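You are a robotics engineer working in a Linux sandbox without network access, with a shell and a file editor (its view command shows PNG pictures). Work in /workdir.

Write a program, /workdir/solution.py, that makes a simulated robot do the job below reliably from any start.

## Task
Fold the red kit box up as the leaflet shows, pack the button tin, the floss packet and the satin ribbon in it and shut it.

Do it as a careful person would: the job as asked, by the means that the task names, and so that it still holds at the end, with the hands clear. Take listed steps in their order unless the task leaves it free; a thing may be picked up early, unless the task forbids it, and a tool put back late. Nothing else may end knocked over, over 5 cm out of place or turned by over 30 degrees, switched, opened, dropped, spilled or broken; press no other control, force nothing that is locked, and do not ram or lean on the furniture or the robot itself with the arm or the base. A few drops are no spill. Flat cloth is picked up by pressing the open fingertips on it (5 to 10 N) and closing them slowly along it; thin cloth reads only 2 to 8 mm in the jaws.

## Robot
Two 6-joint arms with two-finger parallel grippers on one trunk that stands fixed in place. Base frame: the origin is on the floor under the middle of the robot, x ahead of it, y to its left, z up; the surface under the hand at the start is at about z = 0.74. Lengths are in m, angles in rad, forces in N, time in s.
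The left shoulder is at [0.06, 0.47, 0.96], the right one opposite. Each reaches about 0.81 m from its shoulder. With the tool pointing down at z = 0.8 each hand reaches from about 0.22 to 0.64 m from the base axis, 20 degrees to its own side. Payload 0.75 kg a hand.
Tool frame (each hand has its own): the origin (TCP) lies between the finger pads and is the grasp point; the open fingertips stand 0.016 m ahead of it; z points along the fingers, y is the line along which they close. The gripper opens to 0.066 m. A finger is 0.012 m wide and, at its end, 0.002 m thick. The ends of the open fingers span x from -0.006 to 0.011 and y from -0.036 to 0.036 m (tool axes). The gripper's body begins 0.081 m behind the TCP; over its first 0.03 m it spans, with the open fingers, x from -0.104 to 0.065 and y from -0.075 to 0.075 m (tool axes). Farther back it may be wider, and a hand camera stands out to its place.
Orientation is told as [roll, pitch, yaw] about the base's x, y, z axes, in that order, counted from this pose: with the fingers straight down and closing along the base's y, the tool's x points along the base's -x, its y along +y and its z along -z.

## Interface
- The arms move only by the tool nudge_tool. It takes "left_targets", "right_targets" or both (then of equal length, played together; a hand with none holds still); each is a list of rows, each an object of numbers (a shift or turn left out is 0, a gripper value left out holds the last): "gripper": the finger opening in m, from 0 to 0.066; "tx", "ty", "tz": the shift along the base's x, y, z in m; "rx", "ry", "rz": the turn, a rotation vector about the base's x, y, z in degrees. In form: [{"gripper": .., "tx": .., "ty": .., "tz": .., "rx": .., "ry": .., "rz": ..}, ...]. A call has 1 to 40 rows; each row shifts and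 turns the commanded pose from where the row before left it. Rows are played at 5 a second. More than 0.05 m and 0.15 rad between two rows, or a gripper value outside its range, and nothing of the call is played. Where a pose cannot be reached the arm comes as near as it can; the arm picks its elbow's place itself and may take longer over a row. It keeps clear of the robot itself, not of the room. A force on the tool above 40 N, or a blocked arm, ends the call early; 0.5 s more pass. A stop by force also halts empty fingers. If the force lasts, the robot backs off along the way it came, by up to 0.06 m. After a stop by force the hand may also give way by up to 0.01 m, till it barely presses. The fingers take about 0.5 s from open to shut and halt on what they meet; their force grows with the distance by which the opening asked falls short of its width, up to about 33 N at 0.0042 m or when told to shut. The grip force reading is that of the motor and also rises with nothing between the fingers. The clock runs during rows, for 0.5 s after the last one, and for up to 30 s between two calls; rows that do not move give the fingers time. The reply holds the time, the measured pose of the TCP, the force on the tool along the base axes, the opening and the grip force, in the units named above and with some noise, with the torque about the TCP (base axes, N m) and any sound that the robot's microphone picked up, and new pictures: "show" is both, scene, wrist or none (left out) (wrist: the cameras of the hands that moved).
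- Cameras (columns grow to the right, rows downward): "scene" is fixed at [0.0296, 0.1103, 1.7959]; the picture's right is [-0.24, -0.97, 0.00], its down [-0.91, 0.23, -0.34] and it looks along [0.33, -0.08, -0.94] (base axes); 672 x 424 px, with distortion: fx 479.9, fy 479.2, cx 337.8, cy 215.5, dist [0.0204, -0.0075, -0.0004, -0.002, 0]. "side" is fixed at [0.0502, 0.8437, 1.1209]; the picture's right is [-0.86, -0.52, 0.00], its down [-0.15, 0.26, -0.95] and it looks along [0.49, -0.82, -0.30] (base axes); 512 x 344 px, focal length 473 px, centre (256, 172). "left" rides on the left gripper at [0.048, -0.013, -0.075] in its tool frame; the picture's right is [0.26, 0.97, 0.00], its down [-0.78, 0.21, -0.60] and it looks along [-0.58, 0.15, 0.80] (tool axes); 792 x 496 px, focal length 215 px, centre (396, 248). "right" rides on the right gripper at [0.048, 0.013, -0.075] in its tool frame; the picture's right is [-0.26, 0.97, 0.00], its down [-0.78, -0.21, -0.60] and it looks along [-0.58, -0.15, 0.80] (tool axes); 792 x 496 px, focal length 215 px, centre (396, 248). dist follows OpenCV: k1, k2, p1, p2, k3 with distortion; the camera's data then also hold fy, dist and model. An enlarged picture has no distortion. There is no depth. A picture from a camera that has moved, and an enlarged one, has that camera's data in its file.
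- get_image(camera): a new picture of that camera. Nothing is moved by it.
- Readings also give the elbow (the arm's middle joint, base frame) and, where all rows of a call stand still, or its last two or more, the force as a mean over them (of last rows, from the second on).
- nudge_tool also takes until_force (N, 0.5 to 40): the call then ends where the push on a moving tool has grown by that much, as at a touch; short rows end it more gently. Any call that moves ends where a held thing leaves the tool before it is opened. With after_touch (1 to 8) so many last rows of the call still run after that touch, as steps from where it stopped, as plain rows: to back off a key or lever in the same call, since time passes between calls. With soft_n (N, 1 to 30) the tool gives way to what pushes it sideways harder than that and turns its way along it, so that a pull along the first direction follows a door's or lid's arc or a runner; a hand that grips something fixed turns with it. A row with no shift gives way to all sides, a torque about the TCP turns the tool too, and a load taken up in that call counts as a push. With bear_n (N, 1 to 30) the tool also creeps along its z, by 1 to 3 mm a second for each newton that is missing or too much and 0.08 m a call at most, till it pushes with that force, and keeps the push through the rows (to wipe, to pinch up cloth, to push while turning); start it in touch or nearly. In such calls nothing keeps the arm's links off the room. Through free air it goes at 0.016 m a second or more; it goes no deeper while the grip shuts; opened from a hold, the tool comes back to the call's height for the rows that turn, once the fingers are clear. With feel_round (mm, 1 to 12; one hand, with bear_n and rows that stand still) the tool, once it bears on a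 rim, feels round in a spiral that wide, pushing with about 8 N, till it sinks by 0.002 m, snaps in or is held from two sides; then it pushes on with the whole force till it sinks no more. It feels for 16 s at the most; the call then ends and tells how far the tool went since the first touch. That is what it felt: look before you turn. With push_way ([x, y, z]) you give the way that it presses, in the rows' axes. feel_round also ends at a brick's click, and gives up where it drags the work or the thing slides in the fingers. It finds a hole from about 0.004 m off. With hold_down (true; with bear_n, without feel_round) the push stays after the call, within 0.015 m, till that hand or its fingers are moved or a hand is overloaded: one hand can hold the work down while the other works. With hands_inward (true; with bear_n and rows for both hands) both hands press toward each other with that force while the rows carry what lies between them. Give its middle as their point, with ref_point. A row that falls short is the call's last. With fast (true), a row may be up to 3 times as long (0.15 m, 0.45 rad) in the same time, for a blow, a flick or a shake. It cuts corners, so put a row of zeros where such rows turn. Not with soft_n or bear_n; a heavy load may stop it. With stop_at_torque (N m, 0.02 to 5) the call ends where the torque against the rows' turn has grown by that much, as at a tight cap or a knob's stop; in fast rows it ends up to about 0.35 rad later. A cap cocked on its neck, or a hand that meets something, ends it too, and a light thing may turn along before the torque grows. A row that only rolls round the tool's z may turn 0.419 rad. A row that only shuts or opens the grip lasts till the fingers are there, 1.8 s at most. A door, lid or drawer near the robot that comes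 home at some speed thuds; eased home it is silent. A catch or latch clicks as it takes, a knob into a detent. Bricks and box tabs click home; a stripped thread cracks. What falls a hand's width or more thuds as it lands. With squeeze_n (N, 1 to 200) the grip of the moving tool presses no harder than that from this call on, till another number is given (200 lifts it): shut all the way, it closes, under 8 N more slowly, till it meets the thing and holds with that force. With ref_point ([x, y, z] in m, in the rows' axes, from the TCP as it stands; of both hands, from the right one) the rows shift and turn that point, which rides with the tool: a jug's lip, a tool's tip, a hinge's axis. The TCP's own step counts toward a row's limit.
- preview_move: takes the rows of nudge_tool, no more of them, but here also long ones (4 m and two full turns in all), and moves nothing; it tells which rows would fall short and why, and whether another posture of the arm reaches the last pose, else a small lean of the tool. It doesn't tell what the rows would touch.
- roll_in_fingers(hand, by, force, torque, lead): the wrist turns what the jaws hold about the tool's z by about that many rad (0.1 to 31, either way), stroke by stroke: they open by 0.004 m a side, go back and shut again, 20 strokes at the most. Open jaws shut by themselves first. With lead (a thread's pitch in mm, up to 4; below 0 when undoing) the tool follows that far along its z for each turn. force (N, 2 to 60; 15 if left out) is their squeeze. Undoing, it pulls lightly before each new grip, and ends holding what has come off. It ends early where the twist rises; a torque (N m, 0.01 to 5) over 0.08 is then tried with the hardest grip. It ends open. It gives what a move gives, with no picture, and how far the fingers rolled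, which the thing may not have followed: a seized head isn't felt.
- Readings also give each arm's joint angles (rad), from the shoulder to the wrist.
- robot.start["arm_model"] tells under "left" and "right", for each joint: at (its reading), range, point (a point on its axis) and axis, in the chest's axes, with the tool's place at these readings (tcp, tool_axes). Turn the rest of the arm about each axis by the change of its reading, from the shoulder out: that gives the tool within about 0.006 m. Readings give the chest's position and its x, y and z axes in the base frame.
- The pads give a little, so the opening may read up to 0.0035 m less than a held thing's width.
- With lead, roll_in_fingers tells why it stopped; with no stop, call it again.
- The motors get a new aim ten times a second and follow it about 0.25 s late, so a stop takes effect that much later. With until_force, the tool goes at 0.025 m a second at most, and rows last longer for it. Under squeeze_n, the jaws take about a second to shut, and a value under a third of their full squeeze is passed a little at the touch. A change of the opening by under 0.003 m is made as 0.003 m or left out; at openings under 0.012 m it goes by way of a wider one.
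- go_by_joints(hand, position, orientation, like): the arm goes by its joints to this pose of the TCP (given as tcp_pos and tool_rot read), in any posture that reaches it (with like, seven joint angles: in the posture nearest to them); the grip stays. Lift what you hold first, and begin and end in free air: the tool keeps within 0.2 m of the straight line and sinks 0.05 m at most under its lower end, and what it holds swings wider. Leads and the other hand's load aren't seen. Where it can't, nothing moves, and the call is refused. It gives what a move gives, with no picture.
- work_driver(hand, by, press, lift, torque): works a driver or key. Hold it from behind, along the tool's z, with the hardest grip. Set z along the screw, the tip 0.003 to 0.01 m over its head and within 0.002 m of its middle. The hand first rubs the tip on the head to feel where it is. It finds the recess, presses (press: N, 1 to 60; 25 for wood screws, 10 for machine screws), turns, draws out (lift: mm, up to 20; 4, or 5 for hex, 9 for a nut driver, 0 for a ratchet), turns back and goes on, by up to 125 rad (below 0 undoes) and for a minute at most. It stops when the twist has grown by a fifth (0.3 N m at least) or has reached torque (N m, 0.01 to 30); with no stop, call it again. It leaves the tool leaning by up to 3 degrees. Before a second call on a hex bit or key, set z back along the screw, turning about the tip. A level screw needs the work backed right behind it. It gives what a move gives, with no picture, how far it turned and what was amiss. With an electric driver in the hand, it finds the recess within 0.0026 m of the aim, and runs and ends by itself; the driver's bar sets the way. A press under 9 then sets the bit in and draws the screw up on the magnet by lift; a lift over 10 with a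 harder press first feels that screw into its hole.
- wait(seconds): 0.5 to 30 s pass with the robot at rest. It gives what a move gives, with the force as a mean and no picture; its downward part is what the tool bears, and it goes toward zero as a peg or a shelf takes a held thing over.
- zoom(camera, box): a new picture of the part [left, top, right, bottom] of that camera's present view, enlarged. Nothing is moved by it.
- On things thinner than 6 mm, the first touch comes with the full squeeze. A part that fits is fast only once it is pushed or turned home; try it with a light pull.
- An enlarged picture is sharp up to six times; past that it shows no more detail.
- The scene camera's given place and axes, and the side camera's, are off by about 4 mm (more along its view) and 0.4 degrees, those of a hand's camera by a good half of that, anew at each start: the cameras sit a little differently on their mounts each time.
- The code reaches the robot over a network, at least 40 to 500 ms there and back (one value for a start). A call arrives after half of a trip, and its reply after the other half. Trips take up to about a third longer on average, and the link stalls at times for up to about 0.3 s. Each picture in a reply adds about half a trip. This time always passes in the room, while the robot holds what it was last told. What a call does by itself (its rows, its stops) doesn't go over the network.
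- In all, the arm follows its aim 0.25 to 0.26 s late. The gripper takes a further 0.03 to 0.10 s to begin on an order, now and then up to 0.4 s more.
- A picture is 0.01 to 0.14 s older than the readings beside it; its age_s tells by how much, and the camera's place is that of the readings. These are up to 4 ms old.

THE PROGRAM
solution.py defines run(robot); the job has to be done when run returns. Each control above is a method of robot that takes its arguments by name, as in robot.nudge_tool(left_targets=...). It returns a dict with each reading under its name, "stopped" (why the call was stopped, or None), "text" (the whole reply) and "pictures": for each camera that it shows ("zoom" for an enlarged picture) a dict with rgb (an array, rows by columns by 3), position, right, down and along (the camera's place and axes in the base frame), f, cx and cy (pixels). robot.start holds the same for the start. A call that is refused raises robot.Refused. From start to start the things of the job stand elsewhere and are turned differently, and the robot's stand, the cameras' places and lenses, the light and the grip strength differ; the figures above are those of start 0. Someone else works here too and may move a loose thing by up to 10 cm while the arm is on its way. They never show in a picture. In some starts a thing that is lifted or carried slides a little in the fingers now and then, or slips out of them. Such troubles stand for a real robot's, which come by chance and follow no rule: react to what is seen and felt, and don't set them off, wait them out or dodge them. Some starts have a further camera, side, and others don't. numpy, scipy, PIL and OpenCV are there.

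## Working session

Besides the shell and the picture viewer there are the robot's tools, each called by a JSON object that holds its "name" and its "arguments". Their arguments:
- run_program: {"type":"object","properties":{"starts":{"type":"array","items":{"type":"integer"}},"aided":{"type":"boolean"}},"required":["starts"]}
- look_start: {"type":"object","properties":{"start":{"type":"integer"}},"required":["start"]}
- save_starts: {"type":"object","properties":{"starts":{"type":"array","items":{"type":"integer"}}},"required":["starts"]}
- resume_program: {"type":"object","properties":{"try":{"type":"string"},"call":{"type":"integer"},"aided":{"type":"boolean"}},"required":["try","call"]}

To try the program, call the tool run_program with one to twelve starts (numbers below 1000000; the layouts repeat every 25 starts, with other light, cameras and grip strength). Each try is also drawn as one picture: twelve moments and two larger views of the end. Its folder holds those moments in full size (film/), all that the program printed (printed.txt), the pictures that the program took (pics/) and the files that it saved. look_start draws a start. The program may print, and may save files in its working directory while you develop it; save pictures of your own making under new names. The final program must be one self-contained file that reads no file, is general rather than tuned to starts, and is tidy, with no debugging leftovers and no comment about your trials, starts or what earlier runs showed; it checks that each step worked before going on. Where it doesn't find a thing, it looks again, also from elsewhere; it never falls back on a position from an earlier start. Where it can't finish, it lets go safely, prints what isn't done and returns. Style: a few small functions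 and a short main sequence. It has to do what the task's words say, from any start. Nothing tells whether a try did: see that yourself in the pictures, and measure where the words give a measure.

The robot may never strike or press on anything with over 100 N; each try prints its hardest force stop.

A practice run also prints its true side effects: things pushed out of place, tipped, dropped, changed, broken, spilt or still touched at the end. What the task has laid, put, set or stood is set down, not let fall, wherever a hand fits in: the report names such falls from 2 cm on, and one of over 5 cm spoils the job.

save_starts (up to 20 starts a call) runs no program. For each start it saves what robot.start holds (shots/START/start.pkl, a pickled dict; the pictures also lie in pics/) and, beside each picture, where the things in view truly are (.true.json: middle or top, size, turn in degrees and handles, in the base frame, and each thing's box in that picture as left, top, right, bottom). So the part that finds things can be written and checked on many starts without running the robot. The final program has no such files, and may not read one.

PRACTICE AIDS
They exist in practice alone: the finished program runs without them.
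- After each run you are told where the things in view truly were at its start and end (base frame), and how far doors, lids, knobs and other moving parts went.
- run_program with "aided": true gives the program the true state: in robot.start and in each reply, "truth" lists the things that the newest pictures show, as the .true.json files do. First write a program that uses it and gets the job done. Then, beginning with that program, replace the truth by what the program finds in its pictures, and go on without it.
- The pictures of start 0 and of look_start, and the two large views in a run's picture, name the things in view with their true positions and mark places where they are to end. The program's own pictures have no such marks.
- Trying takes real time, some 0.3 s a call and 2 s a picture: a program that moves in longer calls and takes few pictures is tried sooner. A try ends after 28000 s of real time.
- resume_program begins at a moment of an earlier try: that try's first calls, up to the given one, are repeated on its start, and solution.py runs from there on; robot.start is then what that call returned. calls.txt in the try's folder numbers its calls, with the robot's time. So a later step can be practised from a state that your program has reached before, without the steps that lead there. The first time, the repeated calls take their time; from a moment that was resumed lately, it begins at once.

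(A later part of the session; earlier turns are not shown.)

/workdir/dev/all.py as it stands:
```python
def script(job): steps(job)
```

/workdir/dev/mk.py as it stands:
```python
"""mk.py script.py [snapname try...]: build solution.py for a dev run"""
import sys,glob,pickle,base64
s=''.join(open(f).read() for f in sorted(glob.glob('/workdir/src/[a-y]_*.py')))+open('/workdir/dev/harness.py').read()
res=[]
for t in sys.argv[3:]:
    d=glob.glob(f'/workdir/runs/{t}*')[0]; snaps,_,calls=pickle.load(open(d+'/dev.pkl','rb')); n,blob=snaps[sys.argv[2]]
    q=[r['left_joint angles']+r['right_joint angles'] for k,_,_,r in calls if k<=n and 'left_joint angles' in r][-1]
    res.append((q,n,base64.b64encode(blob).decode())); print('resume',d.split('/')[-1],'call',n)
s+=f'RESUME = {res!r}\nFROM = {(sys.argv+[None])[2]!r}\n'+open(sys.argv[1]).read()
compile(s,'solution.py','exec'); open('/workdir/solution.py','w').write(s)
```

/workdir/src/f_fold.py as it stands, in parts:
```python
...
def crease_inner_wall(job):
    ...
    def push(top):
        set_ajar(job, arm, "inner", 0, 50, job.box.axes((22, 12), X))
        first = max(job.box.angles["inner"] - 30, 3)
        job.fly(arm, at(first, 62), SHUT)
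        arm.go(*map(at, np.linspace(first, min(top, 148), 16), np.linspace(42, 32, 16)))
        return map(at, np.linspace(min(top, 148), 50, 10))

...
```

```bash
cd /workdir && sed -i 's/axes((22, 12), X)/axes((22, 17), X)/' src/f_fold.py; python3 dev/mk.py dev/all.py
```

```text
(no output)
```

{"name": "run_program", "arguments": {"starts": [0,1,2,3,5,6,10,11], "aided": true}}

```text
start 0: the program ran to its end; ended at 1186 s after 439 calls; force stops 0; side effects: none; picture: runs/052_start0/film.png
truly, at the start (base frame, m): red kit box middle [0.405, 0.036, 0.741], turned 175.0 degrees; button tin middle [0.358, 0.318, 0.749], turned 24.0 degrees; red kit box inside top [0.405, 0.035, 0.742], turned 175.0 degrees; floss packet middle [0.544, 0.387, 0.749], turned -134.0 degrees; satin ribbon middle [0.414, -0.467, 0.749], turned -1.0 degrees; red kit box inner wall middle [0.42, 0.202, 0.741], turned to -0.0 degrees (shut 90.0, open 0.0); red kit box wall top middle [0.417, 0.174, 0.741], turned to -0.0 degrees (shut 90.0, open 0.0); red kit box front wall middle [0.415, 0.146, 0.741], turned to -0.0 degrees (shut 90.0, open 0.0); red kit box left front ear middle [0.521, 0.138, 0.741], turned to -0.0 degrees (shut 90.0, open 0.0); red kit box right back ear middle [0.289, -0.064, 0.741], turned to 0.0 degrees (shut 90.0, open 0.0); red kit box back wall middle [0.396, -0.074, 0.741], turned to -0.0 degrees (shut 90.0, open 0.0); red kit box right lid wing middle [0.288, -0.176, 0.741], turned to 0.0 degrees (shut 90.0, open 0.0); red kit box lid middle [0.386, -0.181, 0.741], turned to 0.0 degrees (shut 90.0, open 0.0); red kit box right front ear middle [0.309, 0.156, 0.741], turned to -0.0 degrees (shut 90.0, open 0.0); red kit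 box right side middle [0.299, 0.045, 0.741], turned to -0.0 degrees (shut 90.0, open 0.0); red kit box left lid wing middle [0.484, -0.193, 0.741], turned to 0.0 degrees (shut 90.0, open 0.0)
truly, at the end (base frame, m): red kit box middle [0.406, 0.003, 0.741], turned -179.0 degrees; button tin middle [0.434, 0.035, 0.751], turned 90.0 degrees; red kit box inside top [0.406, 0.001, 0.742], turned -179.0 degrees; floss packet middle [0.377, 0.024, 0.751], turned -88.0 degrees; satin ribbon middle [0.421, -0.043, 0.751], turned -91.0 degrees; red kit box wall top middle [0.404, 0.085, 0.793], turned to 93.4 degrees (shut 90.0, open 0.0); red kit box right front ear middle [0.352, 0.084, 0.767], turned to 89.6 degrees (shut 90.0, open 0.0)
truly, parts that move: red kit box inner wall turns from 90 (shut) to 0 (open) degrees: -0 at the start, -0 to 94.1 on the way, 85.8 at the end; red kit box wall top turns from 90 (shut) to 0 (open) degrees: -0 at the start, -0 to 101.6 on the way, 93.4 at the end; red kit box front wall turns from 90 (shut) to 0 (open) degrees: -0 at the start, -0 to 90.5 on the way, 89.5 at the end; red kit box left front ear turns from 90 (shut) to 0 (open) degrees: -0 at the start, -6.6 to 133.3 on the way, 89.6 at the end; red kit box right back ear turns from 90 (shut) to 0 (open) degrees: 0 at the start, -27.7 to 164.6 on the way, 96.2 at the end; red kit box back wall turns from 90 (shut) to 0 (open) degrees: -0 at the start, -0.5 to 90.6 on the way, 88.3 at the end; red kit box right lid wing turns from 90 (shut) to 0 (open) degrees: 0 at the start, 0 to 159.8 on the way, 95 at the end; red kit box lid turns from 90 (shut) to 0 (open) degrees: 0 at the start, -1.1 to 92.5 on the way, 92.5 at the end

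start 1: the program ran to its end; ended at 1589 s after 524 calls; force stops 0; side effects: none; picture: runs/052_start1/film.png
truly, at the start (base frame, m): red kit box middle [0.461, 0.03, 0.741], turned -174.0 degrees; button tin middle [0.603, 0.357, 0.749], turned 53.0 degrees; red kit box inside top [0.461, 0.029, 0.742], turned -174.0 degrees; floss packet middle [0.401, 0.294, 0.749], turned -65.0 degrees; satin ribbon middle [0.402, -0.429, 0.749], turned -56.0 degrees; red kit box right back ear middle [0.367, -0.09, 0.741], turned to 0.0 degrees (shut 90.0, open 0.0); red kit box right lid wing middle [0.387, -0.2, 0.741], turned to 0.0 degrees (shut 90.0, open 0.0); red kit box right side middle [0.355, 0.019, 0.741], turned to -0.0 degrees (shut 90.0, open 0.0); red kit box back wall middle [0.473, -0.08, 0.741], turned to -0.0 degrees (shut 90.0, open 0.0); red kit box lid middle [0.484, -0.186, 0.741], turned to 0.0 degrees (shut 90.0, open 0.0); red kit box right front ear middle [0.343, 0.13, 0.741], turned to -0.0 degrees (shut 90.0, open 0.0); red kit box lid flap middle [0.495, -0.289, 0.741], turned to 0.0 degrees (shut 90.0, open 0.0); red kit box inner wall middle [0.444, 0.196, 0.741], turned to -0.0 degrees (shut 90.0, open 0.0); red kit box wall top middle [0.447, 0.169, 0.741], turned to -0.0 degrees (shut 90.0, open 0.0); red kit box front wall middle [0.45, 0.14, 0.741], turned to -0.0 degrees (shut 90.0, open 0.0); red kit box left lid wing middle [0.582, -0.18, 0.741], turned to 0.0 degrees (shut 90.0, open 0.0)
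truly, at the end (base frame, m): red kit box middle [0.406, 0.004, 0.741], turned 180.0 degrees; button tin middle [0.438, 0.041, 0.751], turned 90.0 degrees; red kit box inside top [0.406, 0.003, 0.742], turned 180.0 degrees; floss packet middle [0.376, 0.026, 0.751], turned 90.0 degrees; satin ribbon middle [0.42, -0.036, 0.751], turned 34.0 degrees; red kit box right front ear middle [0.354, 0.087, 0.767], turned to 89.6 degrees (shut 90.0, open 0.0); red kit box wall top middle [0.406, 0.087, 0.793], turned to 95.4 degrees (shut 90.0, open 0.0)
truly, parts that move: red kit box right back ear turns from 90 (shut) to 0 (open) degrees: 0 at the start, -24.4 to 165.9 on the way, 98.3 at the end; red kit box right lid wing turns from 90 (shut) to 0 (open) degrees: 0 at the start, 0 to 160.8 on the way, 95.8 at the end; red kit box right side turns from 90 (shut) to 0 (open) degrees: -0 at the start, -0 to 147.8 on the way, 89.7 at the end; red kit box back wall turns from 90 (shut) to 0 (open) degrees: -0 at the start, -0.2 to 90.7 on the way, 88.6 at the end; red kit box lid turns from 90 (shut) to 0 (open) degrees: 0 at the start, -1 to 93.4 on the way, 93.4 at the end; red kit box right front ear turns from 90 (shut) to 0 (open) degrees: -0 at the start, -24.5 to 133.9 on the way, 89.6 at the end; red kit box lid flap turns from 90 (shut) to 0 (open) degrees: 0 at the start, 0 to 120.4 on the way, 86.6 at the end; red kit box inner wall turns from 90 (shut) to 0 (open) degrees: -0 at the start, -0 to 92.3 on the way, 83.8 at the end

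start 2: the program ran to its end; ended at 4371 s after 1573 calls; force stops 0; side effects: none; picture: runs/052_start2/film.png
truly, at the start (base frame, m): red kit box middle [0.369, 0.084, 0.741], turned 161.0 degrees; button tin middle [0.514, 0.343, 0.749], turned -37.0 degrees; red kit box inside top [0.369, 0.083, 0.742], turned 161.0 degrees; floss packet middle [0.376, 0.35, 0.749], turned -64.0 degrees; satin ribbon middle [0.601, -0.417, 0.749], turned -30.0 degrees; red kit box inner wall middle [0.424, 0.242, 0.741], turned to -0.0 degrees (shut 90.0, open 0.0); red kit box wall top middle [0.415, 0.216, 0.741], turned to -0.0 degrees (shut 90.0, open 0.0); red kit box right front ear middle [0.305, 0.225, 0.741], turned to -0.0 degrees (shut 90.0, open 0.0); red kit box back wall middle [0.333, -0.02, 0.741], turned to -0.0 degrees (shut 90.0, open 0.0); red kit box front wall middle [0.406, 0.189, 0.741], turned to -0.0 degrees (shut 90.0, open 0.0); red kit box left back ear middle [0.434, -0.055, 0.741], turned to 0.0 degrees (shut 90.0, open 0.0); red kit box lid middle [0.298, -0.121, 0.741], turned to -0.0 degrees (shut 90.0, open 0.0); red kit box left lid wing middle [0.389, -0.157, 0.741], turned to 0.0 degrees (shut 90.0, open 0.0); red kit box right back ear middle [0.232, 0.015, 0.741], turned to 0.0 degrees (shut 90.0, open 0.0); red kit box left side middle [0.47, 0.049, 0.741], turned to -0.0 degrees (shut 90.0, open 0.0); red kit box right lid wing middle [0.204, -0.093, 0.741], turned to 0.0 degrees (shut 90.0, open 0.0)
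truly, at the end (base frame, m): red kit box middle [0.405, 0.003, 0.741], turned 180.0 degrees; button tin middle [0.433, 0.032, 0.751], turned -91.0 degrees; red kit box inside top [0.405, 0.002, 0.742], turned 180.0 degrees; floss packet middle [0.374, 0.023, 0.751], turned -91.0 degrees; satin ribbon middle [0.547, -0.419, 0.765], turned -86.0 degrees; red kit box lid flap middle [0.403, -0.261, 0.878], turned to 60.4 degrees (shut 90.0, open 0.0); red kit box right lid wing middle [0.327, -0.185, 0.832], turned to 92.6 degrees (shut 90.0, open 0.0); red kit box lid middle [0.403, -0.194, 0.813], turned to -0.7 degrees (shut 90.0, open 0.0); red kit box left lid wing middle [0.481, -0.186, 0.832], turned to 90.3 degrees (shut 90.0, open 0.0); corner post middle [0.37, -0.85, 0.793], turned -90.0 degrees; red kit box right front ear middle [0.353, 0.086, 0.767], turned to 89.6 degrees (shut 90.0, open 0.0); red kit box wall top middle [0.405, 0.086, 0.793], turned to 90.5 degrees (shut 90.0, open 0.0); red kit box back wall middle [0.404, -0.103, 0.755], turned to 33.1 degrees (shut 90.0, open 0.0)
truly, parts that move: red kit box inner wall turns from 90 (shut) to 0 (open) degrees: -0 at the start, -0 to 128.8 on the way, 88.7 at the end; red kit box wall top turns from 90 (shut) to 0 (open) degrees: -0 at the start, -0.4 to 92 on the way, 90.5 at the end; red kit box right front ear turns from 90 (shut) to 0 (open) degrees: -0 at the start, -27.6 to 133.4 on the way, 89.6 at the end; red kit box back wall turns from 90 (shut) to 0 (open) degrees: -0 at the start, -0.3 to 85.2 on the way, 33.1 at the end; red kit box front wall turns from 90 (shut) to 0 (open) degrees: -0 at the start, -0 to 90.5 on the way, 89.5 at the end; red kit box left back ear turns from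 90 (shut) to 0 (open) degrees: 0 at the start, -10.6 to 165.1 on the way, 97.6 at the end; red kit box lid turns from 90 (shut) to 0 (open) degrees: -0 at the start, -1.1 to 8.1 on the way, -0.7 at the end; red kit box left lid wing turns from 90 (shut) to 0 (open) degrees: 0 at the start, 0 to 152.4 on the way, 90.3 at the end

start 3: the program ran to its end; ended at 1285 s after 509 calls; force stops 0; side effects: none; picture: runs/052_start3/film.png
truly, at the start (base frame, m): red kit box middle [0.502, 0.2, 0.741], turned 161.0 degrees; button tin middle [0.6, 0.381, 0.751], turned 104.0 degrees; red kit box inside top [0.501, 0.199, 0.742], turned 161.0 degrees; floss packet middle [0.718, 0.427, 0.749], turned -29.0 degrees; satin ribbon middle [0.455, -0.302, 0.749], turned -123.0 degrees; red kit box right front ear middle [0.437, 0.34, 0.741], turned to -0.0 degrees (shut 90.0, open 0.0); red kit box right side middle [0.4, 0.235, 0.741], turned to -0.0 degrees (shut 90.0, open 0.0); red kit box right lid wing middle [0.337, 0.022, 0.741], turned to 0.0 degrees (shut 90.0, open 0.0); red kit box front wall middle [0.537, 0.305, 0.741], turned to -0.0 degrees (shut 90.0, open 0.0); red kit box right back ear middle [0.365, 0.13, 0.741], turned to 0.0 degrees (shut 90.0, open 0.0); red kit box wall top middle [0.547, 0.332, 0.741], turned to -0.0 degrees (shut 90.0, open 0.0); red kit box inner wall middle [0.556, 0.358, 0.741], turned to -0.0 degrees (shut 90.0, open 0.0); red kit box lid flap middle [0.398, -0.103, 0.741], turned to 0.0 degrees (shut 90.0, open 0.0); red kit box lid middle [0.431, -0.006, 0.741], turned to 0.0 degrees (shut 90.0, open 0.0); red kit box back wall middle [0.466, 0.095, 0.741], turned to -0.0 degrees (shut 90.0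, open 0.0); red kit box left lid wing middle [0.523, -0.041, 0.741], turned to 0.0 degrees (shut 90.0, open 0.0)
truly, at the end (base frame, m): red kit box middle [0.398, 0.007, 0.741], turned -180.0 degrees; button tin middle [0.426, 0.035, 0.751], turned 90.0 degrees; red kit box inside top [0.398, 0.005, 0.742], turned -180.0 degrees; floss packet middle [0.367, 0.028, 0.751], turned -91.0 degrees; satin ribbon middle [0.419, -0.037, 0.751], turned -33.0 degrees; corner post middle [0.42, -0.8, 0.793], turned -90.0 degrees; red kit box right front ear middle [0.346, 0.089, 0.767], turned to 89.6 degrees (shut 90.0, open 0.0); red kit box wall top middle [0.398, 0.089, 0.793], turned to 93.8 degrees (shut 90.0, open 0.0)
truly, parts that move: red kit box right front ear turns from 90 (shut) to 0 (open) degrees: -0 at the start, -27.7 to 134.1 on the way, 89.6 at the end; red kit box right side turns from 90 (shut) to 0 (open) degrees: -0 at the start, -0 to 149.4 on the way, 89.8 at the end; red kit box right lid wing turns from 90 (shut) to 0 (open) degrees: 0 at the start, 0 to 159.6 on the way, 94.8 at the end; red kit box front wall turns from 90 (shut) to 0 (open) degrees: -0 at the start, -0 to 90.5 on the way, 89.5 at the end; red kit box right back ear turns from 90 (shut) to 0 (open) degrees: 0 at the start, -27.7 to 165.5 on the way, 97.9 at the end; red kit box wall top turns from 90 (shut) to 0 (open) degrees: -0 at the start, -0 to 114.3 on the way, 93.8 at the end; red kit box inner wall turns from 90 (shut) to 0 (open) degrees: -0 at the start, -0.1 to 106.3 on the way, 85.8 at the end; red kit box lid flap turns from 90 (shut) to 0 (open) degrees: 0 at the start, 0 to 119.3 on the way, 86.5 at the end

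start 5: the program ran to its end; ended at 1054 s after 411 calls; force stops 0; side effects: none; picture: runs/052_start5/film.png
truly, at the start (base frame, m): red kit box middle [0.452, 0.09, 0.741], turned 4.0 degrees; button tin middle [0.322, 0.495, 0.749], turned 65.0 degrees; red kit box inside top [0.452, 0.091, 0.742], turned 4.0 degrees; floss packet middle [0.47, 0.531, 0.749], turned 169.0 degrees; satin ribbon middle [0.466, -0.221, 0.749], turned 75.0 degrees; red kit box left side middle [0.346, 0.082, 0.741], turned to -0.0 degrees (shut 90.0, open 0.0); red kit box left front ear middle [0.354, -0.029, 0.741], turned to -0.0 degrees (shut 90.0, open 0.0); red kit box left back ear middle [0.338, 0.192, 0.741], turned to 0.0 degrees (shut 90.0, open 0.0); red kit box front wall middle [0.461, -0.02, 0.741], turned to -0.0 degrees (shut 90.0, open 0.0); red kit box wall top middle [0.463, -0.048, 0.741], turned to -0.0 degrees (shut 90.0, open 0.0); red kit box inner wall middle [0.465, -0.076, 0.741], turned to -0.0 degrees (shut 90.0, open 0.0); red kit box back wall middle [0.444, 0.201, 0.741], turned to -0.0 degrees (shut 90.0, open 0.0); red kit box lid flap middle [0.428, 0.41, 0.741], turned to 0.0 degrees (shut 90.0, open 0.0); red kit box lid middle [0.436, 0.307, 0.741], turned to 0.0 degrees (shut 90.0, open 0.0); red kit box left lid wing middle [0.338, 0.304, 0.741], turned to 0.0 degrees (shut 90.0, open 0.0); red kit box right side middle [0.559, 0.098, 0.741], turned to -0.0 degrees (shut 90.0, open 0.0)
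truly, at the end (base frame, m): red kit box middle [0.402, -0.005, 0.741], turned 0.0 degrees; button tin middle [0.431, 0.022, 0.751], turned 90.0 degrees; red kit box inside top [0.402, -0.004, 0.742], turned 0.0 degrees; floss packet middle [0.372, 0.015, 0.751], turned 89.0 degrees; satin ribbon middle [0.418, -0.046, 0.751], turned 164.0 degrees; corner post middle [0.32, -0.75, 0.793], turned -90.0 degrees; corner post middle [0.32, -0.81, 0.793], turned -90.0 degrees; door panel middle [0.436, -0.775, 0.793], turned -90.0 degrees; red kit box left front ear middle [0.349, -0.087, 0.767], turned to 89.6 degrees (shut 90.0, open 0.0); corner post middle [0.32, -0.87, 0.793], turned -90.0 degrees; red kit box wall top middle [0.401, -0.088, 0.793], turned to 91.3 degrees (shut 90.0, open 0.0)
truly, parts that move: red kit box left side turns from 90 (shut) to 0 (open) degrees: -0 at the start, -0 to 147.3 on the way, 89.5 at the end; red kit box left front ear turns from 90 (shut) to 0 (open) degrees: -0 at the start, -23.1 to 131.6 on the way, 89.6 at the end; red kit box left back ear turns from 90 (shut) to 0 (open) degrees: 0 at the start, -23.1 to 165.5 on the way, 96.7 at the end; red kit box front wall turns from 90 (shut) to 0 (open) degrees: -0 at the start, -0 to 90.5 on the way, 89.5 at the end; red kit box wall top turns from 90 (shut) to 0 (open) degrees: -0 at the start, -0.5 to 92.5 on the way, 91.3 at the end; red kit box inner wall turns from 90 (shut) to 0 (open) degrees: -0 at the start, -0 to 124.6 on the way, 87.9 at the end; red kit box back wall turns from 90 (shut) to 0 (open) degrees: -0 at the start, -0.5 to 90.6 on the way, 88.4 at the end; red kit box lid flap turns from 90 (shut) to 0 (open) degrees: 0 at the start, 0 to 121.7 on the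 way, 88.1 at the end

start 6: the program ran to its end; ended at 1128 s after 430 calls; force stops 0; side effects: none; picture: runs/052_start6/film.png
truly, at the start (base frame, m): red kit box middle [0.443, -0.066, 0.741], turned 5.0 degrees; button tin middle [0.654, 0.322, 0.749], turned 73.0 degrees; red kit box inside top [0.443, -0.065, 0.742], turned 5.0 degrees; floss packet middle [0.349, 0.343, 0.749], turned 29.0 degrees; satin ribbon middle [0.47, -0.402, 0.749], turned 156.0 degrees; red kit box lid middle [0.424, 0.151, 0.741], turned to 0.0 degrees (shut 90.0, open 0.0); red kit box left front ear middle [0.346, -0.186, 0.741], turned to -0.0 degrees (shut 90.0, open 0.0); red kit box left lid wing middle [0.326, 0.146, 0.741], turned to 0.0 degrees (shut 90.0, open 0.0); red kit box front wall middle [0.452, -0.177, 0.741], turned to -0.0 degrees (shut 90.0, open 0.0); red kit box lid flap middle [0.415, 0.253, 0.741], turned to 0.0 degrees (shut 90.0, open 0.0); red kit box wall top middle [0.454, -0.205, 0.741], turned to -0.0 degrees (shut 90.0, open 0.0); red kit box inner wall middle [0.457, -0.233, 0.741], turned to -0.0 degrees (shut 90.0, open 0.0); red kit box left side middle [0.336, -0.075, 0.741], turned to -0.0 degrees (shut 90.0, open 0.0); red kit box back wall middle [0.433, 0.044, 0.741], turned to -0.0 degrees (shut 90.0, open 0.0); red kit box right lid wing middle [0.522, 0.163, 0.741], turned to 0.0 degrees (shut 90.0, open 0.0); red kit box left back ear middle [0.327, 0.034, 0.741], turned to 0.0 degrees (shut 90.0, open 0.0)
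truly, at the end (base frame, m): red kit box middle [0.399, 0.002, 0.741], turned -1.0 degrees; button tin middle [0.431, 0.033, 0.751], turned 89.0 degrees; red kit box inside top [0.399, 0.003, 0.742], turned -1.0 degrees; floss packet middle [0.371, 0.027, 0.751], turned 89.0 degrees; satin ribbon middle [0.41, -0.045, 0.751], turned -116.0 degrees
truly, parts that move: red kit box lid turns from 90 (shut) to 0 (open) degrees: 0 at the start, -1.2 to 92.1 on the way, 92.1 at the end; red kit box left front ear turns from 90 (shut) to 0 (open) degrees: -0 at the start, -27.2 to 132.6 on the way, 89.6 at the end; red kit box left lid wing turns from 90 (shut) to 0 (open) degrees: 0 at the start, 0 to 156.4 on the way, 92.9 at the end; red kit box front wall turns from 90 (shut) to 0 (open) degrees: -0 at the start, -0 to 90.9 on the way, 89.5 at the end; red kit box lid flap turns from 90 (shut) to 0 (open) degrees: 0 at the start, 0 to 122.8 on the way, 87.8 at the end; red kit box wall top turns from 90 (shut) to 0 (open) degrees: -0 at the start, -0.1 to 95.7 on the way, 94.2 at the end; red kit box inner wall turns from 90 (shut) to 0 (open) degrees: -0 at the start, -0.1 to 124.6 on the way, 85 at the end; red kit box left side turns from 90 (shut) to 0 (open) degrees: -0 at the start, -0 to 148.7 on the way, 89.6 at the end

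start 10: the program ran to its end; ended at 1673 s after 676 calls; force stops 0; side effects: none; picture: runs/052_start10/film.png
truly, at the start (base frame, m): red kit box middle [0.483, 0.045, 0.741], turned -174.0 degrees; button tin middle [0.686, 0.218, 0.749], turned -99.0 degrees; red kit box inside top [0.483, 0.044, 0.742], turned -174.0 degrees; floss packet middle [0.6, 0.321, 0.749], turned -133.0 degrees; satin ribbon middle [0.487, -0.374, 0.749], turned -15.0 degrees; red kit box right back ear middle [0.389, -0.076, 0.741], turned to 0.0 degrees (shut 90.0, open 0.0); red kit box right lid wing middle [0.41, -0.186, 0.741], turned to 0.0 degrees (shut 90.0, open 0.0); red kit box right side middle [0.376, 0.033, 0.741], turned to -0.0 degrees (shut 90.0, open 0.0); red kit box back wall middle [0.495, -0.065, 0.741], turned to -0.0 degrees (shut 90.0, open 0.0); red kit box lid middle [0.507, -0.171, 0.741], turned to 0.0 degrees (shut 90.0, open 0.0); red kit box right front ear middle [0.364, 0.144, 0.741], turned to -0.0 degrees (shut 90.0, open 0.0); red kit box lid flap middle [0.519, -0.273, 0.741], turned to 0.0 degrees (shut 90.0, open 0.0)
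truly, at the end (base frame, m): red kit box middle [0.406, 0.007, 0.741], turned -179.0 degrees; button tin middle [0.434, 0.041, 0.751], turned -89.0 degrees; red kit box inside top [0.406, 0.006, 0.742], turned -179.0 degrees; floss packet middle [0.58, 0.326, 0.749], turned -133.0 degrees; satin ribbon middle [0.436, -0.429, 0.749], turned -16.0 degrees; red kit box lid flap middle [0.408, -0.256, 0.878], turned to 62.4 degrees (shut 90.0, open 0.0); red kit box right lid wing middle [0.331, -0.182, 0.832], turned to 93.6 degrees (shut 90.0, open 0.0); red kit box lid middle [0.408, -0.189, 0.813], turned to -0.8 degrees (shut 90.0, open 0.0); red kit box left lid wing middle [0.485, -0.181, 0.832], turned to 91.0 degrees (shut 90.0, open 0.0); red kit box right front ear middle [0.353, 0.089, 0.767], turned to 89.6 degrees (shut 90.0, open 0.0); red kit box wall top middle [0.405, 0.09, 0.793], turned to 90.7 degrees (shut 90.0, open 0.0)
truly, parts that move: red kit box right back ear turns from 90 (shut) to 0 (open) degrees: 0 at the start, -24.6 to 166 on the way, 98.2 at the end; red kit box right lid wing turns from 90 (shut) to 0 (open) degrees: 0 at the start, 0 to 157.6 on the way, 93.6 at the end; red kit box right side turns from 90 (shut) to 0 (open) degrees: -0 at the start, -0 to 147.8 on the way, 89.3 at the end; red kit box back wall turns from 90 (shut) to 0 (open) degrees: -0 at the start, -0.2 to 85.9 on the way, 33.1 at the end; red kit box lid turns from 90 (shut) to 0 (open) degrees: 0 at the start, -1.1 to 8.2 on the way, -0.8 at the end; red kit box right front ear turns from 90 (shut) to 0 (open) degrees: -0 at the start, -24.6 to 132.8 on the way, 89.6 at the end; red kit box lid flap turns from 90 (shut) to 0 (open) degrees: 0 at the start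, 0 to 107.4 on the way, 62.4 at the end; red kit box inner wall turns from 90 (shut) to 0 (open) degrees: -0 at the start, -0 to 126.3 on the way, 88.5 at the end

start 11: the program ran to its end; ended at 1447 s after 478 calls; force stops 0; side effects: none; picture: runs/052_start11/film.png
truly, at the start (base frame, m): red kit box middle [0.436, 0.205, 0.741], turned 169.0 degrees; button tin middle [0.302, 0.509, 0.749], turned -132.0 degrees; red kit box inside top [0.435, 0.204, 0.742], turned 169.0 degrees; floss packet middle [0.311, 0.43, 0.749], turned 3.0 degrees; satin ribbon middle [0.435, -0.315, 0.749], turned -163.0 degrees; red kit box right lid wing middle [0.296, 0.007, 0.741], turned to 0.0 degrees (shut 90.0, open 0.0); red kit box right back ear middle [0.309, 0.118, 0.741], turned to 0.0 degrees (shut 90.0, open 0.0); red kit box lid middle [0.393, -0.008, 0.741], turned to 0.0 degrees (shut 90.0, open 0.0); red kit box back wall middle [0.414, 0.096, 0.741], turned to -0.0 degrees (shut 90.0, open 0.0); red kit box lid flap middle [0.372, -0.109, 0.741], turned to 0.0 degrees (shut 90.0, open 0.0); red kit box right side middle [0.331, 0.226, 0.741], turned to -0.0 degrees (shut 90.0, open 0.0); red kit box left lid wing middle [0.488, -0.032, 0.741], turned to 0.0 degrees (shut 90.0, open 0.0); red kit box right front ear middle [0.353, 0.335, 0.741], turned to -0.0 degrees (shut 90.0, open 0.0); red kit box inner wall middle [0.469, 0.369, 0.741], turned to -0.0 degrees (shut 90.0, open 0.0); red kit box left back ear middle [0.519, 0.076, 0.741], turned to 0.0 degrees (shut 90.0, open 0.0); red kit box wall top middle [0.463, 0.341, 0.741], turned to -0.0 degrees (shut 90.0, open 0.0)
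truly, at the end (base frame, m): red kit box middle [0.391, -0.003, 0.741], turned -179.0 degrees; button tin middle [0.417, 0.029, 0.751], turned -90.0 degrees; red kit box inside top [0.391, -0.005, 0.742], turned -179.0 degrees; floss packet middle [0.361, 0.016, 0.751], turned 91.0 degrees; satin ribbon middle [0.409, -0.05, 0.751], turned 109.0 degrees; red kit box lid flap middle [0.394, -0.27, 0.874], turned to 61.9 degrees (shut 90.0, open 0.0); red kit box right lid wing middle [0.318, -0.195, 0.83], turned to 94.8 degrees (shut 90.0, open 0.0); red kit box lid middle [0.394, -0.202, 0.81], turned to -1.2 degrees (shut 90.0, open 0.0); corner post middle [0.32, -0.75, 0.793], turned -90.0 degrees; red kit box left lid wing middle [0.472, -0.193, 0.83], turned to 87.6 degrees (shut 90.0, open 0.0); corner post middle [0.32, -0.81, 0.793], turned -90.0 degrees; door panel middle [0.436, -0.775, 0.793], turned -90.0 degrees; red kit box back wall middle [0.392, -0.11, 0.755], turned to 32.0 degrees (shut 90.0, open 0.0); corner post middle [0.32, -0.87, 0.793], turned -90.0 degrees; red kit box right back ear middle [0.339, -0.082, 0.767], turned to 98.3 degrees (shut 90.0, open 0.0); window panel middle [0.544, -0.775, 0.793], turned -90.0 degrees
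truly, parts that move: red kit box right lid wing turns from 90 (shut) to 0 (open) degrees: 0 at the start, 0 to 159.2 on the way, 94.8 at the end; red kit box right back ear turns from 90 (shut) to 0 (open) degrees: 0 at the start, -27.7 to 165.8 on the way, 98.3 at the end; red kit box lid turns from 90 (shut) to 0 (open) degrees: 0 at the start, -1.2 to 8 on the way, -1.2 at the end; red kit box back wall turns from 90 (shut) to 0 (open) degrees: -0 at the start, -0.4 to 86.5 on the way, 32 at the end; red kit box lid flap turns from 90 (shut) to 0 (open) degrees: 0 at the start, 0 to 106.4 on the way, 61.9 at the end; red kit box right side turns from 90 (shut) to 0 (open) degrees: -0 at the start, -0 to 149 on the way, 90 at the end; red kit box left lid wing turns from 90 (shut) to 0 (open) degrees: 0 at the start, 0 to 147.8 on the way, 87.6 at the end; red kit box right front ear turns from 90 (shut) to 0 (open) degrees: -0 at the start, -27.7 to 134.1 on the way, 89.6 at the end
```

```bash
cd /workdir; python3 dev/b.py 052
```

```text
##### 052_start0
cal#26: {cal (10, np.float64(1.7)) side 1 (401,39,-4.6) G [-3.6 2.8]} | near#50: 9/10 89/89 | far#75: 6/8 83/83 | ears#95: -2/-1 74/75 -14/-13 76/75 | hem#135: 4/0 1/0 2/1 2/1 17/15 75/73 | front#152: {#146 F front 19/21 (395,-29,-0.7) ERR [ 1.2 -5.7] 0.0} {#152 F front 47/51 (394,-28,-0.7) ERR [ 0.2 -4.7] 0.1} | lock#185: {#172 !! click, click grip<seat_tabs<lock_front_wall} 89/90 | fear#196: -0/-1 99/97 | near_ear#216: -12/-13 99/98 | fwing#241: 9/11 91/91 | nwing#271: -1/0 14/15 96/95 | flap#337: 1/0 1/0 1/0 1/0 2/0 2/0 2/2 32/31 {Trouble: the flap doesn't come up} 30/31 63/63 | back#368: 17/18 34/34 | tin#383: . . {#378 tin [430. 40. 90.] true [431.3 41. 818. ] 89.0 tilt 1 set_down} . | floss#398: . . {#393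 packet [370. 31. 90.] true [371.4 32.7 819. ] -89.0 tilt 4 set_down} . | ribbon#413: {#401 ribbon [ 415. -462. 0.] err [2.3 1.6] close_in} . {#408 ribbon [418. -32. 0.] err [-0.2 2.6] true [417.7 -35.1 815. ] -91.0 tilt 1 set_down} . | shut#432: {#416 F back 0/34 lid 0/-1 flap 63/63} {#432 F back 75/88 lid 102/92 flap 90/87} | {END (403,6,1.7) front=90 rim=93 inner=179 back=88 lid=92 flap=87 fs=90 ffe=90 fbe=95 fw=90 ns=90 nfe=90 nbe=96 nw=95 t=1186}
##### 052_start1
cal#26: {cal (9, np.float64(2.4)) side 1 (457,36,6.4) G [-4.5 6. ]} | near#96: {#33 packet None true [394.6 299.6 749. ] -65.0 tilt 0 close_in} {#36 packet [394. 294. 117.] err [-1.1 -5.3] search} . . {#45 packet [454. 401. 0.] err [-3.1 0.2] true [456.9 401. 765. ] 2.0 tilt 1 set_down} . -1/0 10/0 -1/0 9/0 -1/0 7/3 89/88 | far#121: -1/0 7/8 85/85 | ears#141: -1/-1 74/75 {#135 F nfe -11/-10 (380,46,0.1) ERR [-3.2 -0.5] -0.4} 74/73 | hem#179: {#151 ribbon [ 385. -411. 180.] err [-15.8 12.1] clear_table} . . 2/0 1/2 18/17 74/72 | front#196: {#190 F front 21/20 (397,-29,-1.5) ERR [-1.7 -4.7] -0.4 a=0.69} {#196 F front 43/48 (397,-29,-1.3) ERR [-1.8 -6.1] -0.1} | lock#229: {#210 !! click, click roll_over<lock_front_wall<steps} 88/90 | fear#240: -1/-1 100/100 | near_ear#268: {#250 ribbon [ 416. -380. 173.] err [15.7 43.2] clear_table} {#256 ribbon [ 405. -425. 0.] err [ 4.2 -1.6] close_in} {#258 ribbon [ 405. -425. 0.] err [ 4.2 -1.6] close_in} -10/-10 99/99 | fwing#293: 1/0 8/10 92/92 | nwing#318: 1/0 16/15 97/96 | flap#409: -1/0 0/-0 0/-0 0/0 1/0 0/-0 0/-0 2/1 0/0 {Trouble: the flap doesn't come up} {#374 packet [442. 394. 0.] err [-7.4 -7.2] clear_table} -1/0 0/-0 -1/-0 0/-0 2/2 32/32 62/62 | back#440: {#419 ribbon [ 320. -484. 84.] err [-80.7 -60.4] clear_table} 18/19 33/34 | tin#463: {#443 tin [591. 365. 53.]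 err [-5.3 1.3] close_in} {#445 tin [589. 365. 53.] err [-7.1 1.4] close_in} . {#453 tin [536. 324. 53.] err [-2.2 -1.9] close_in} {#458 tin [428. 32. 90.] err [ 1. -4.3] true [426.5 36.8 811. ] 89.0 tilt 4 set_down} . | floss#478: . . {#473 packet [371. 34. 90.] true [370.5 34.4 817. ] 89.0 tilt 1 set_down} . | ribbon#493: {#481 ribbon [ 405. -428. 0.] err [ 4.2 -4.1] close_in} . . . | shut#517: {#496 F back 0/34 lid 0/-1 flap 62/62} {#512 F back 67/88 lid 109/93 flap 90/87} {#517 F back 96/89 lid 85/93 flap 90/87} | {END (402,10,0.1) front=90 rim=95 inner=179 back=89 lid=93 flap=87 fs=90 ffe=90 fbe=98 fw=92 ns=90 nfe=90 nbe=98 nw=96 t=1588}
##### 052_start10
cal#26: {cal (10, np.float64(2.4)) side 1 (479,41,6.2) G [-3.7 -4. ]} | near#68: . . . . 9/8 88/87 | far#93: 7/9 83/83 | ears#113: -2/-1 74/74 -12/-10 74/73 | hem#153: 4/0 1/0 1/0 1/1 19/17 75/75 | front#170: 21/22 45/47 | lock#203: {#193 !! click, click grip<seat_tabs<lock_front_wall} 88/90 | fear#214: -2/-1 99/99 | near_ear#234: -11/-10 100/99 | fwing#259: -1/0 8/10 91/91 | nwing#284: 1/0 9/9 95/94 | flap#321: -2/0 -1/0 -1/0 -1/-0 5/5 32/31 63/62 | back#352: 17/18 33/34 | tin#391: {#355 tin [678. 214. 81.] err [-5.2 0.6] close_in} {#357 tin None true [682.9 213.3 749. ] -99.0 tilt 0 close_in} {#360 tin [677. 210. 81.] err [-6.3 -3.6] search} {#363 tin [678. 214. 81.] err [-5.3 0.9] close_in} {#365 tin [676. 215. 81.] err [-7.3 1.4] close_in} {#371 tin [617. 191. 82.] err [-3.4 0.4] close_in} {#373 tin [616. 191. 82.] err [-5.1 0.8] close_in} . . . . | . {#396 packet [595. 319. 45.] err [-2.2 2.2] close_in} {#402 packet None true [577.3 321.7 749. ] -133.0 tilt 0 close_in} {#405 packet [574. 317. 47.] err [-3.6 -5.1] search} {#408 packet None true [577.3 321.7 749. ] -133.0 tilt 0 close_in} {#411 packet [574. 316.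 45.] err [-3.5 -5.4] search} {#414 packet None true [577.3 321.7 749. ] -133.0 tilt 0 close_in} {#417 packet [574. 317. 47.] err [-3.7 -5.1] search} {#420 packet None true [577.3 321.7 749. ] -133.0 tilt 0 close_in} {#423 packet [574. 316. 45.] err [-3.5 -5.4] search} {#426 packet None true [577.3 321.7 749. ] -133.0 tilt 0 close_in} {#429 packet [574. 316. 45.] err [-3.5 -5.4] search} {#432 packet None true [577.3 321.7 749. ] -133.0 tilt 0 close_in} {#435 packet [574. 317. 47.] err [-3.7 -5.1] search} {#438 packet None true [577.3 321.7 749. ] -133.0 tilt 0 close_in} {#441 packet [574. 316. 45.] err [-3.5 -5.4] search} {Trouble: the floss packet can't be moved} {#453 packet None true [577.3 321.7 749. ] -133.0 tilt 0 close_in} {#456 packet [574. 316. 45.] err [-3.5 -5.4] search} {#459 packet None true [577.3 321.7 749. ] -133.0 tilt 0 close_in} {#462 packet [574. 316. 45.] err [-3.5 -5.4] search} {#465 packet None true [577.3 321.7 749. ] -133.0 tilt 0 close_in} {#468 packet [574. 316. 45.] err [-3.5 -5.4] search} {#471 packet None true [577.3 321.7 749. ] -133.0 tilt 0 close_in} {#474 packet [574. 316. 45.] err [-3.5 -5.4] search} {#477 packet None true [577.3 321.7 749. ] -133.0 tilt 0 close_in} {#480 packet [574. 317. 47.] err [-3.7 -5.1] search} {#483 packet None true [577.3 321.7 749. ] -133.0 tilt 0 close_in} {#486 packet [574. 317. 47.] err [-3.7 -5.1] search} {#489 packet None true [577.3 321.7 749. ] -133.0 tilt 0 close_in} {#492 packet [574. 317. 47.] err [-3.6 -5.1] search} {#495 packet None true [577.3 321.7 749. ] -133.0 tilt 0 close_in} {#498 packet [574. 316. 45.] err [-3.5 -5.4] search} {Trouble: the floss packet can't be moved} {#510 packet None true [577.3 321.7 749. ] -133.0 tilt 0 close_in} {#513 packet [574. 316. 45.] err [-3.5 -5.4] search} {#516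 packet None true [577.3 321.7 749. ] -133.0 tilt 0 close_in} {#519 packet [574. 317. 47.] err [-3.7 -5.1] search} {#522 packet None true [577.3 321.7 749. ] -133.0 tilt 0 close_in} {#525 packet [574. 316. 47.] err [-3.6 -5.2] search} {#528 packet None true [577.3 321.7 749. ] -133.0 tilt 0 close_in} {#531 packet [574. 317. 47.] err [-3.6 -5.1] search} {#534 packet None true [577.3 321.7 749. ] -133.0 tilt 0 close_in} {#537 packet [574. 316. 45.] err [-3.5 -5.4] search} {#540 packet None true [577.3 321.7 749. ] -133.0 tilt 0 close_in} {#543 packet [574. 317. 4
##### 052_start11
cal#26: {cal (9, np.float64(1.3)) side 1 (436,201,-11.6) G [ 0.4 -3.6]} | near#79: {#30 tin None true [302.8 505.6 749. ] -132.0 tilt 0 search} {#32 tin [306. 501. 45.] err [ 3.5 -4.3] search} {#39 ribbon [ 432. -318. 0.] err [-2.3 1.1] close_in} {#41 ribbon [ 430. -318. 0.] err [-4.8 1.1] close_in} {#45 ribbon [ 452. -435. 0.] err [-4.1 -0.4] set_down} . -1/0 -0/0 10/10 89/88 | far#104: 8/8 84/84 | ears#124: -2/-1 75/76 -13/-13 75/75 | hem#169: 2/0 1/0 1/0 1/0 2/1 16/14 78/75 | front#186: 25/20 {#186 F front 45/47 (395,-28,-0.6) ERR [-0.2 -3.5] 0.1} | lock#219: {#200 !! click, click roll_over<lock_front_wall<steps} 89/90 | fear#230: -0/-1 99/99 | near_ear#250: -12/-13 99/99 | fwing#275: -2/0 12/9 89/88 | nwing#300: -2/0 8/8 96/95 | flap#381: -1/0 -1/0 -0/0 -0/0 -1/0 -1/-0 -1/-0 -0/0 -1/-0 {Trouble: the flap doesn't come up} -2/0 -1/-0 0/1 29/30 62/62 | back#420: 18/19 34/34 | tin#435: . . {#430 tin [418. 24. 90.] true [418.2 24.4 820. ] -90.0 tilt 1 set_down} . | floss#450: . . . . | ribbon#468: . {#455 ribbon [ 450. -430. 0.] err [-4.6 1.6] close_in} {#459 L (391,-11,1.1) ERR [-0.3 -3.6] 0.5} {#460 ribbon [408. -48. 0.] err [-1.6 2.1] set_down} {#465 ribbon None true [409.1 -53.6 751. ] 109.0 tilt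 0 set_down} . | shut#471: {#471 F back 110/32 lid 107/-1 flap 62/62} | {END (391,-7,0.7) front=90 rim=96 inner=179 back=32 flap=62 fs=90 ffe=90 fbe=98 fw=88 ns=90 nfe=90 nbe=98 nw=95 t=1446}
##### 052_start2
cal#26: {cal (10, np.float64(1.4)) side 1 (363,86,-18.9) G [-5.9 1.7]} | near#50: -1/0 8/9 89/88 | far#75: -1/0 8/9 85/84 | ears#95: -2/-1 75/75 -13/-12 73/74 | hem#145: 2/0 1/0 1/0 1/0 1/0 1/0 7/6 75/74 | front#162: 20/20 47/48 | lock#195: {#185 !! click, click grip<seat_tabs<lock_front_wall} 89/90 | fear#206: -1/-1 100/98 | near_ear#226: -7/-12 99/97 | fwing#251: 1/0 6/10 90/90 | nwing#276: 1/0 8/9 94/93 | flap#293: 1/0 11/10 60/60 | back#324: 18/18 34/33 | tin#339: . . {#334 tin [425. 31. 90.] true [425.4 32. 818. ] -91.0 tilt 1 set_down} . | floss#354: . . {#349 packet [370. 21. 90.] true [369.5 21.7 818. ] -91.0 tilt 1 set_down} . | . . {#365 ribbon [ 551. -416. 90.] err [7.2 0.1] true [ 544. -416.3 765. ] -86.0 tilt 90 close_in} {#367 ribbon None true [ 544. -416.3 765. ] -86.0 tilt 90 close_in} {#370 ribbon None true [ 544. -416.3 765. ] -86.0 tilt 90 search} {#372 ribbon None true [ 544. -416.3 765. ] -86.0 tilt 90 search} {#375 ribbon None true [ 544. -416.3 765. ] -86.0 tilt 90 search} {#378 ribbon None true [ 544. -416.3 765. ] -86.0 tilt 90 search} {#381 ribbon None true [ 544. -416.3 765. ] -86.0 tilt 90 search} {#384 ribbon None true [ 544. -416.3 765. ] -86.0 tilt 90 search} {#387 ribbon None true [ 544. -416.3 765. ] -86.0 tilt 90 search} {#390 ribbon None true [ 544. -416.3 765. ] -86.0 tilt 90 search} {#393 ribbon [ 550. -416. 90.] err [6. 0.1] true [ 544. -416.3 765. ] -86.0 tilt 90 search} {#397 ribbon None true [ 544. -416.3 765. ] -86.0 tilt 90 close_in} {#400 ribbon None true [ 544. -416.3 765. ] -86.0 tilt 90 search} {#402 ribbon None true [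 544. -416.3 765. ] -86.0 tilt 90 search} {#405 ribbon None true [ 544. -416.3 765. ] -86.0 tilt 90 search} {#408 ribbon None true [ 544. -416.3 765. ] -86.0 tilt 90 search} {#411 ribbon None true [ 544. -416.3 765. ] -86.0 tilt 90 search} {#414 ribbon None true [ 544. -416.3 765. ] -86.0 tilt 90 search} {#417 ribbon None true [ 544. -416.3 765. ] -86.0 tilt 90 search} {#420 ribbon None true [ 544. -416.3 765. ] -86.0 tilt 90 search} {#423 ribbon [ 550. -415. 90.] err [6. 1.3] true [ 544. -416.3 765. ] -86.0 tilt 90 search} {#427 ribbon None true [ 544. -416.3 765. ] -86.0 tilt 90 close_in} {#430 ribbon None true [ 544. -416.3 765. ] -86.0 tilt 90 search} {#432 ribbon None true [ 544. -416.3 765. ] -86.0 tilt 90 search} {#435 ribbon None true [ 544. -416.3 765. ] -86.0 tilt 90 search} {#438 ribbon None true [ 544. -416.3 765. ] -86.0 tilt 90 search} {#441 ribbon None true [ 544. -416.3 765. ] -86.0 tilt 90 search} {#444 ribbon None true [ 544. -416.3 765. ] -86.0 tilt 90 search} {#447 ribbon None true [ 544. -416.3 765. ] -86.0 tilt 90 search} {#450 ribbon None true [ 544. -416.3 765. ] -86.0 tilt 90 search} {#453 ribbon [ 549. -415. 96.] err [5.3 1.5] true [ 544. -416.3 765. ] -86.0 tilt 90 search} {#457 ribbon None true [ 544. -416.3 765. ] -86.0 tilt 90 close_in} {#460 ribbon None true [ 544. -416.3 765. ] -86.0 tilt 90 search} {#462 ribbon None true [ 544. -416.3 765. ] -86.0 tilt 90 search} {#465 ribbon None true [ 544. -416.3 765. ] -86.0 tilt 90 search} {#468 ribbon None true [ 544. -416.3 765. ] -86.0 tilt 90 search} {#471 ribbon None true [ 544. -416.3 765. ] -86.0 tilt 90 search} {#474 ribbon None true [ 544. -416.3 765. ] -86.0 tilt 90 search} {#477 ribbon None true [ 544. -416.3 765. ] -86.0 tilt 90 search} {#480 ribbon None true [ 544. -416.3 765. ] -86.0 tilt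 90 search} {#483 ribbon [ 550. -415. 90.] err [6. 1.3] true [ 544. -416.3 765. ] -86.0 tilt 90 search} {#
##### 052_start3
cal#26: {cal (10, np.float64(1.3)) side 1 (506,197,-19.0) G [ 3.8 -2.6]} | near#68: {#33 ribbon [ 460. -305. 0.] err [ 2.8 -0.6] close_in} {#35 ribbon [ 460. -305. 0.] err [ 2.8 -0.6] close_in} {#39 ribbon [ 450. -435. 0.] err [ 4.3 -0.6] set_down} {#44 ribbon [ 450. -432. 0.] err [ 4.2 -1.1] set_down} 10/9 89/88 | far#93: -1/0 11/14 84/83 | ears#113: -2/-1 73/73 -13/-13 75/74 | hem#158: 2/0 1/0 1/0 1/0 2/1 20/18 79/76 | front#175: {#169 F front 16/18 (396,-32,-1.1) ERR [ 0.5 -4.8] 0.0} {#175 F front 43/50 (395,-34,-0.9) ERR [ 0. -6.7] 0.2} | lock#208: {#194 !! click, click seat_tabs<lock_front_wall<steps} 89/90 | fear#219: -1/-1 98/100 | near_ear#239: -12/-13 98/99 | fwing#264: -3/0 8/10 92/92 | nwing#289: 16/15 97/95 | flap#311: -2/0 3/4 29/32 63/63 | back#342: -1/0 17/18 33/34 | tin#415: . {#347 tin [576. 329. 96.] err [-2.1 -1.8] close_in} {#353 tin None true [513.3 348.4 749. ] 97.0 tilt 0 close_in} . {#359 tin None true [513.3 348.4 749. ] 97.0 tilt 0 close_in} . {#365 tin None true [513.3 348.4 749. ] 97.0 tilt 0 close_in} {#368 tin [511. 348. 96.] err [-2.5 -0.5] search} {#371 tin None true [513.3 348.4 749. ] 97.0 tilt 0 close_in} . {#377 tin None true [513.3 348.4 749. ] 97.0 tilt 0 close_in} . {#383 tin None true [513.3 348.4 749. ] 97.0 tilt 0 close_in} . {#389 tin None true [513.3 348.4 749. ] 97.0 tilt 0 close_in} {#392 tin [511. 348. 96.] err [-2.5 -0.5] search} {Trouble: the button tin can't be moved} . . . . | floss#463: {#418 packet [725. 420. 151.] err [ 2.5 -4.1] close_in} {#420 packet [723. 421. 152.] err [ 0.4 -3.2] close_in} {#426 packet [659. 424. 151.] err [ 1.5 -2.9] close_in} {#428 packet [659. 424. 152.] err [ 1.8 -2.9] close_in}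 {#434 packet [594. 427. 152.] err [ 2.4 -2.8] close_in} {#436 packet [593. 427. 152.] err [ 1.4 -3.2] close_in} . . {#449 packet [370. 26. 90.] true [371.3 25.9 819. ] -91.0 tilt 1 set_down} {#454 packet None true [369.3 27.9 751. ] -91.0 tilt 0 set_down} {#457 packet None true [369.3 27.9 751. ] -91.0 tilt 0 search} {#459 packet None true [369.3 27.9 751. ] -91.0 tilt 0 search} {#462 packet [369. 25. 90.] err [-0.5 -2.9] search} | ribbon#478: . . . {#478 ribbon [425. -38. 0.] err [ 4.9 -0.2] set_down} | shut#502: {#481 F back 0/34 lid 0/-1 flap 63/63} {#497 F back 67/89 lid 109/93 flap 90/87} {#502 F back 101/89 lid 77/93 flap 90/86} | {END (401,5,-0.2) front=90 rim=94 inner=180 back=89 lid=93 flap=86 fs=90 ffe=90 fbe=98 fw=91 ns=90 nfe=90 nbe=98 nw=95 t=1284}
##### 052_start5
cal#26: {cal (10, np.float64(1.6)) side -1 (453,91,4.3) G [0.8 0.5]} | near#68: . . . . 9/9 88/87 | far#93: 7/9 85/84 | ears#113: -2/-1 73/73 -10/-10 74/74 | hem#148: 2/0 1/0 2/0 6/5 75/75 | front#165: 19/18 47/46 | lock#198: {#188 !! click, click grip<seat_tabs<lock_front_wall} 98/90 | fear#209: -2/-0 99/98 | near_ear#229: -11/-9 100/98 | fwing#259: 5/11 24/27 91/92 | nwing#284: 1/0 13/14 93/92 | flap#301: 12/11 61/61 | back#332: 17/18 33/34 | tin#347: . {#337 tin [322. 493. 65.] err [ 0.2 -2.5] close_in} {#342 tin [425. 30. 90.] true [425.9 30.4 816. ] 90.0 tilt 1 set_down} . | floss#370: . {#352 packet None true [470.1 531.5 749. ] 169.0 tilt 0 close_in} {#355 packet [469. 527. 169.] err [-1.2 -4.5] search} . . {#365 packet [370. 12. 90.] true [370. 13.3 820. ] 90.0 tilt 1 set_down} . | ribbon#385: . . {#380 ribbon [418. -48. 0.] true [418.1 -46.6 818. ] 164.0 tilt 1 set_down} . | shut#404: {#388 F back 0/33 lid 0/-1 flap 61/61} {#404 F back 72/88 lid 105/92 flap 90/88} | {END (403,-5,-0.2) front=90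 rim=91 inner=179 back=88 lid=92 flap=88 fs=89 ffe=90 fbe=97 fw=92 ns=89 nfe=90 nbe=97 nw=92 t=1054}
##### 052_start6
cal#26: {cal (10, np.float64(1.4)) side -1 (445,-68,4.5) G [ 2.2 -2.3]} | near#74: {#30 tin None true [659. 318.2 749. ] 73.0 tilt 0 search} {#32 tin [654. 319. 72.] err [-5.1 0.9] search} . . {#45 packet [455. 435. 180.] true [454.8 435.6 765. ] 1.0 tilt 1 set_down} . 9/10 88/88 | far#99: 7/9 84/84 | ears#119: -2/-1 75/75 -13/-12 74/74 | hem#164: 2/0 2/0 1/0 2/0 6/4 20/17 84/79 | front#181: {#170 F front -1/0 (397,21,1.2) ERR [ 1. -3.4] -0.1} 23/18 {#181 F front 39/45 (396,27,1.1) ERR [0.3 4.7] -0.3} | lock#214: {#201 !! click, click grip<seat_tabs<lock_front_wall} 89/90 | fear#225: -2/-1 99/99 | near_ear#245: -12/-12 99/99 | fwing#270: {#255 ribbon [ 382. -334. 86.] err [-87.8 70.1] clear_table} 1/0 8/10 91/91 | nwing#295: 1/0 9/10 93/93 | flap#312: 10/10 61/61 | back#343: 16/17 33/34 | tin#374: {#346 tin [656. 318. 73.] err [-2.9 -0.6] close_in} {#348 tin [655. 318. 73.] err [-4.4 -0.3] close_in} {#354 tin [589. 334. 72.] err [-2.8 -0.6] close_in} {#356 tin [588. 335. 72.] err [-4.3 -0.1] close_in} . . {#369 tin [428. 30. 90.] err [ 0.5 -2.8] true [427. 32.8 811. ] 90.0 tilt 4 set_down} . | floss#389: . . {#383 L (402,3,-0.5) ERR [1.2 3.1] 0.3} {#384 packet [371. 21. 90.] true [370.9 21.2 818. ] 90.0 tilt 1 set_down} . | ribbon#404: . {#394 ribbon [ 472. -402. 0.] err [2.6 2. ] close_in} {#399 ribbon [422. -35. 0.] err [2. 2.2] set_down} . | shut#423: {#407 F back 0/34 lid 0/-1 flap 61/61} {#423 F back 94/88 lid 84/92 flap 90/88} | {END (402,-0,-1.6) front=90 rim=94 inner=179 back=88 lid=92 flap=88 fs=90 ffe=90 fbe=98 fw=91 ns=90 nfe=90 nbe=98 nw=93 t=1127}
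```

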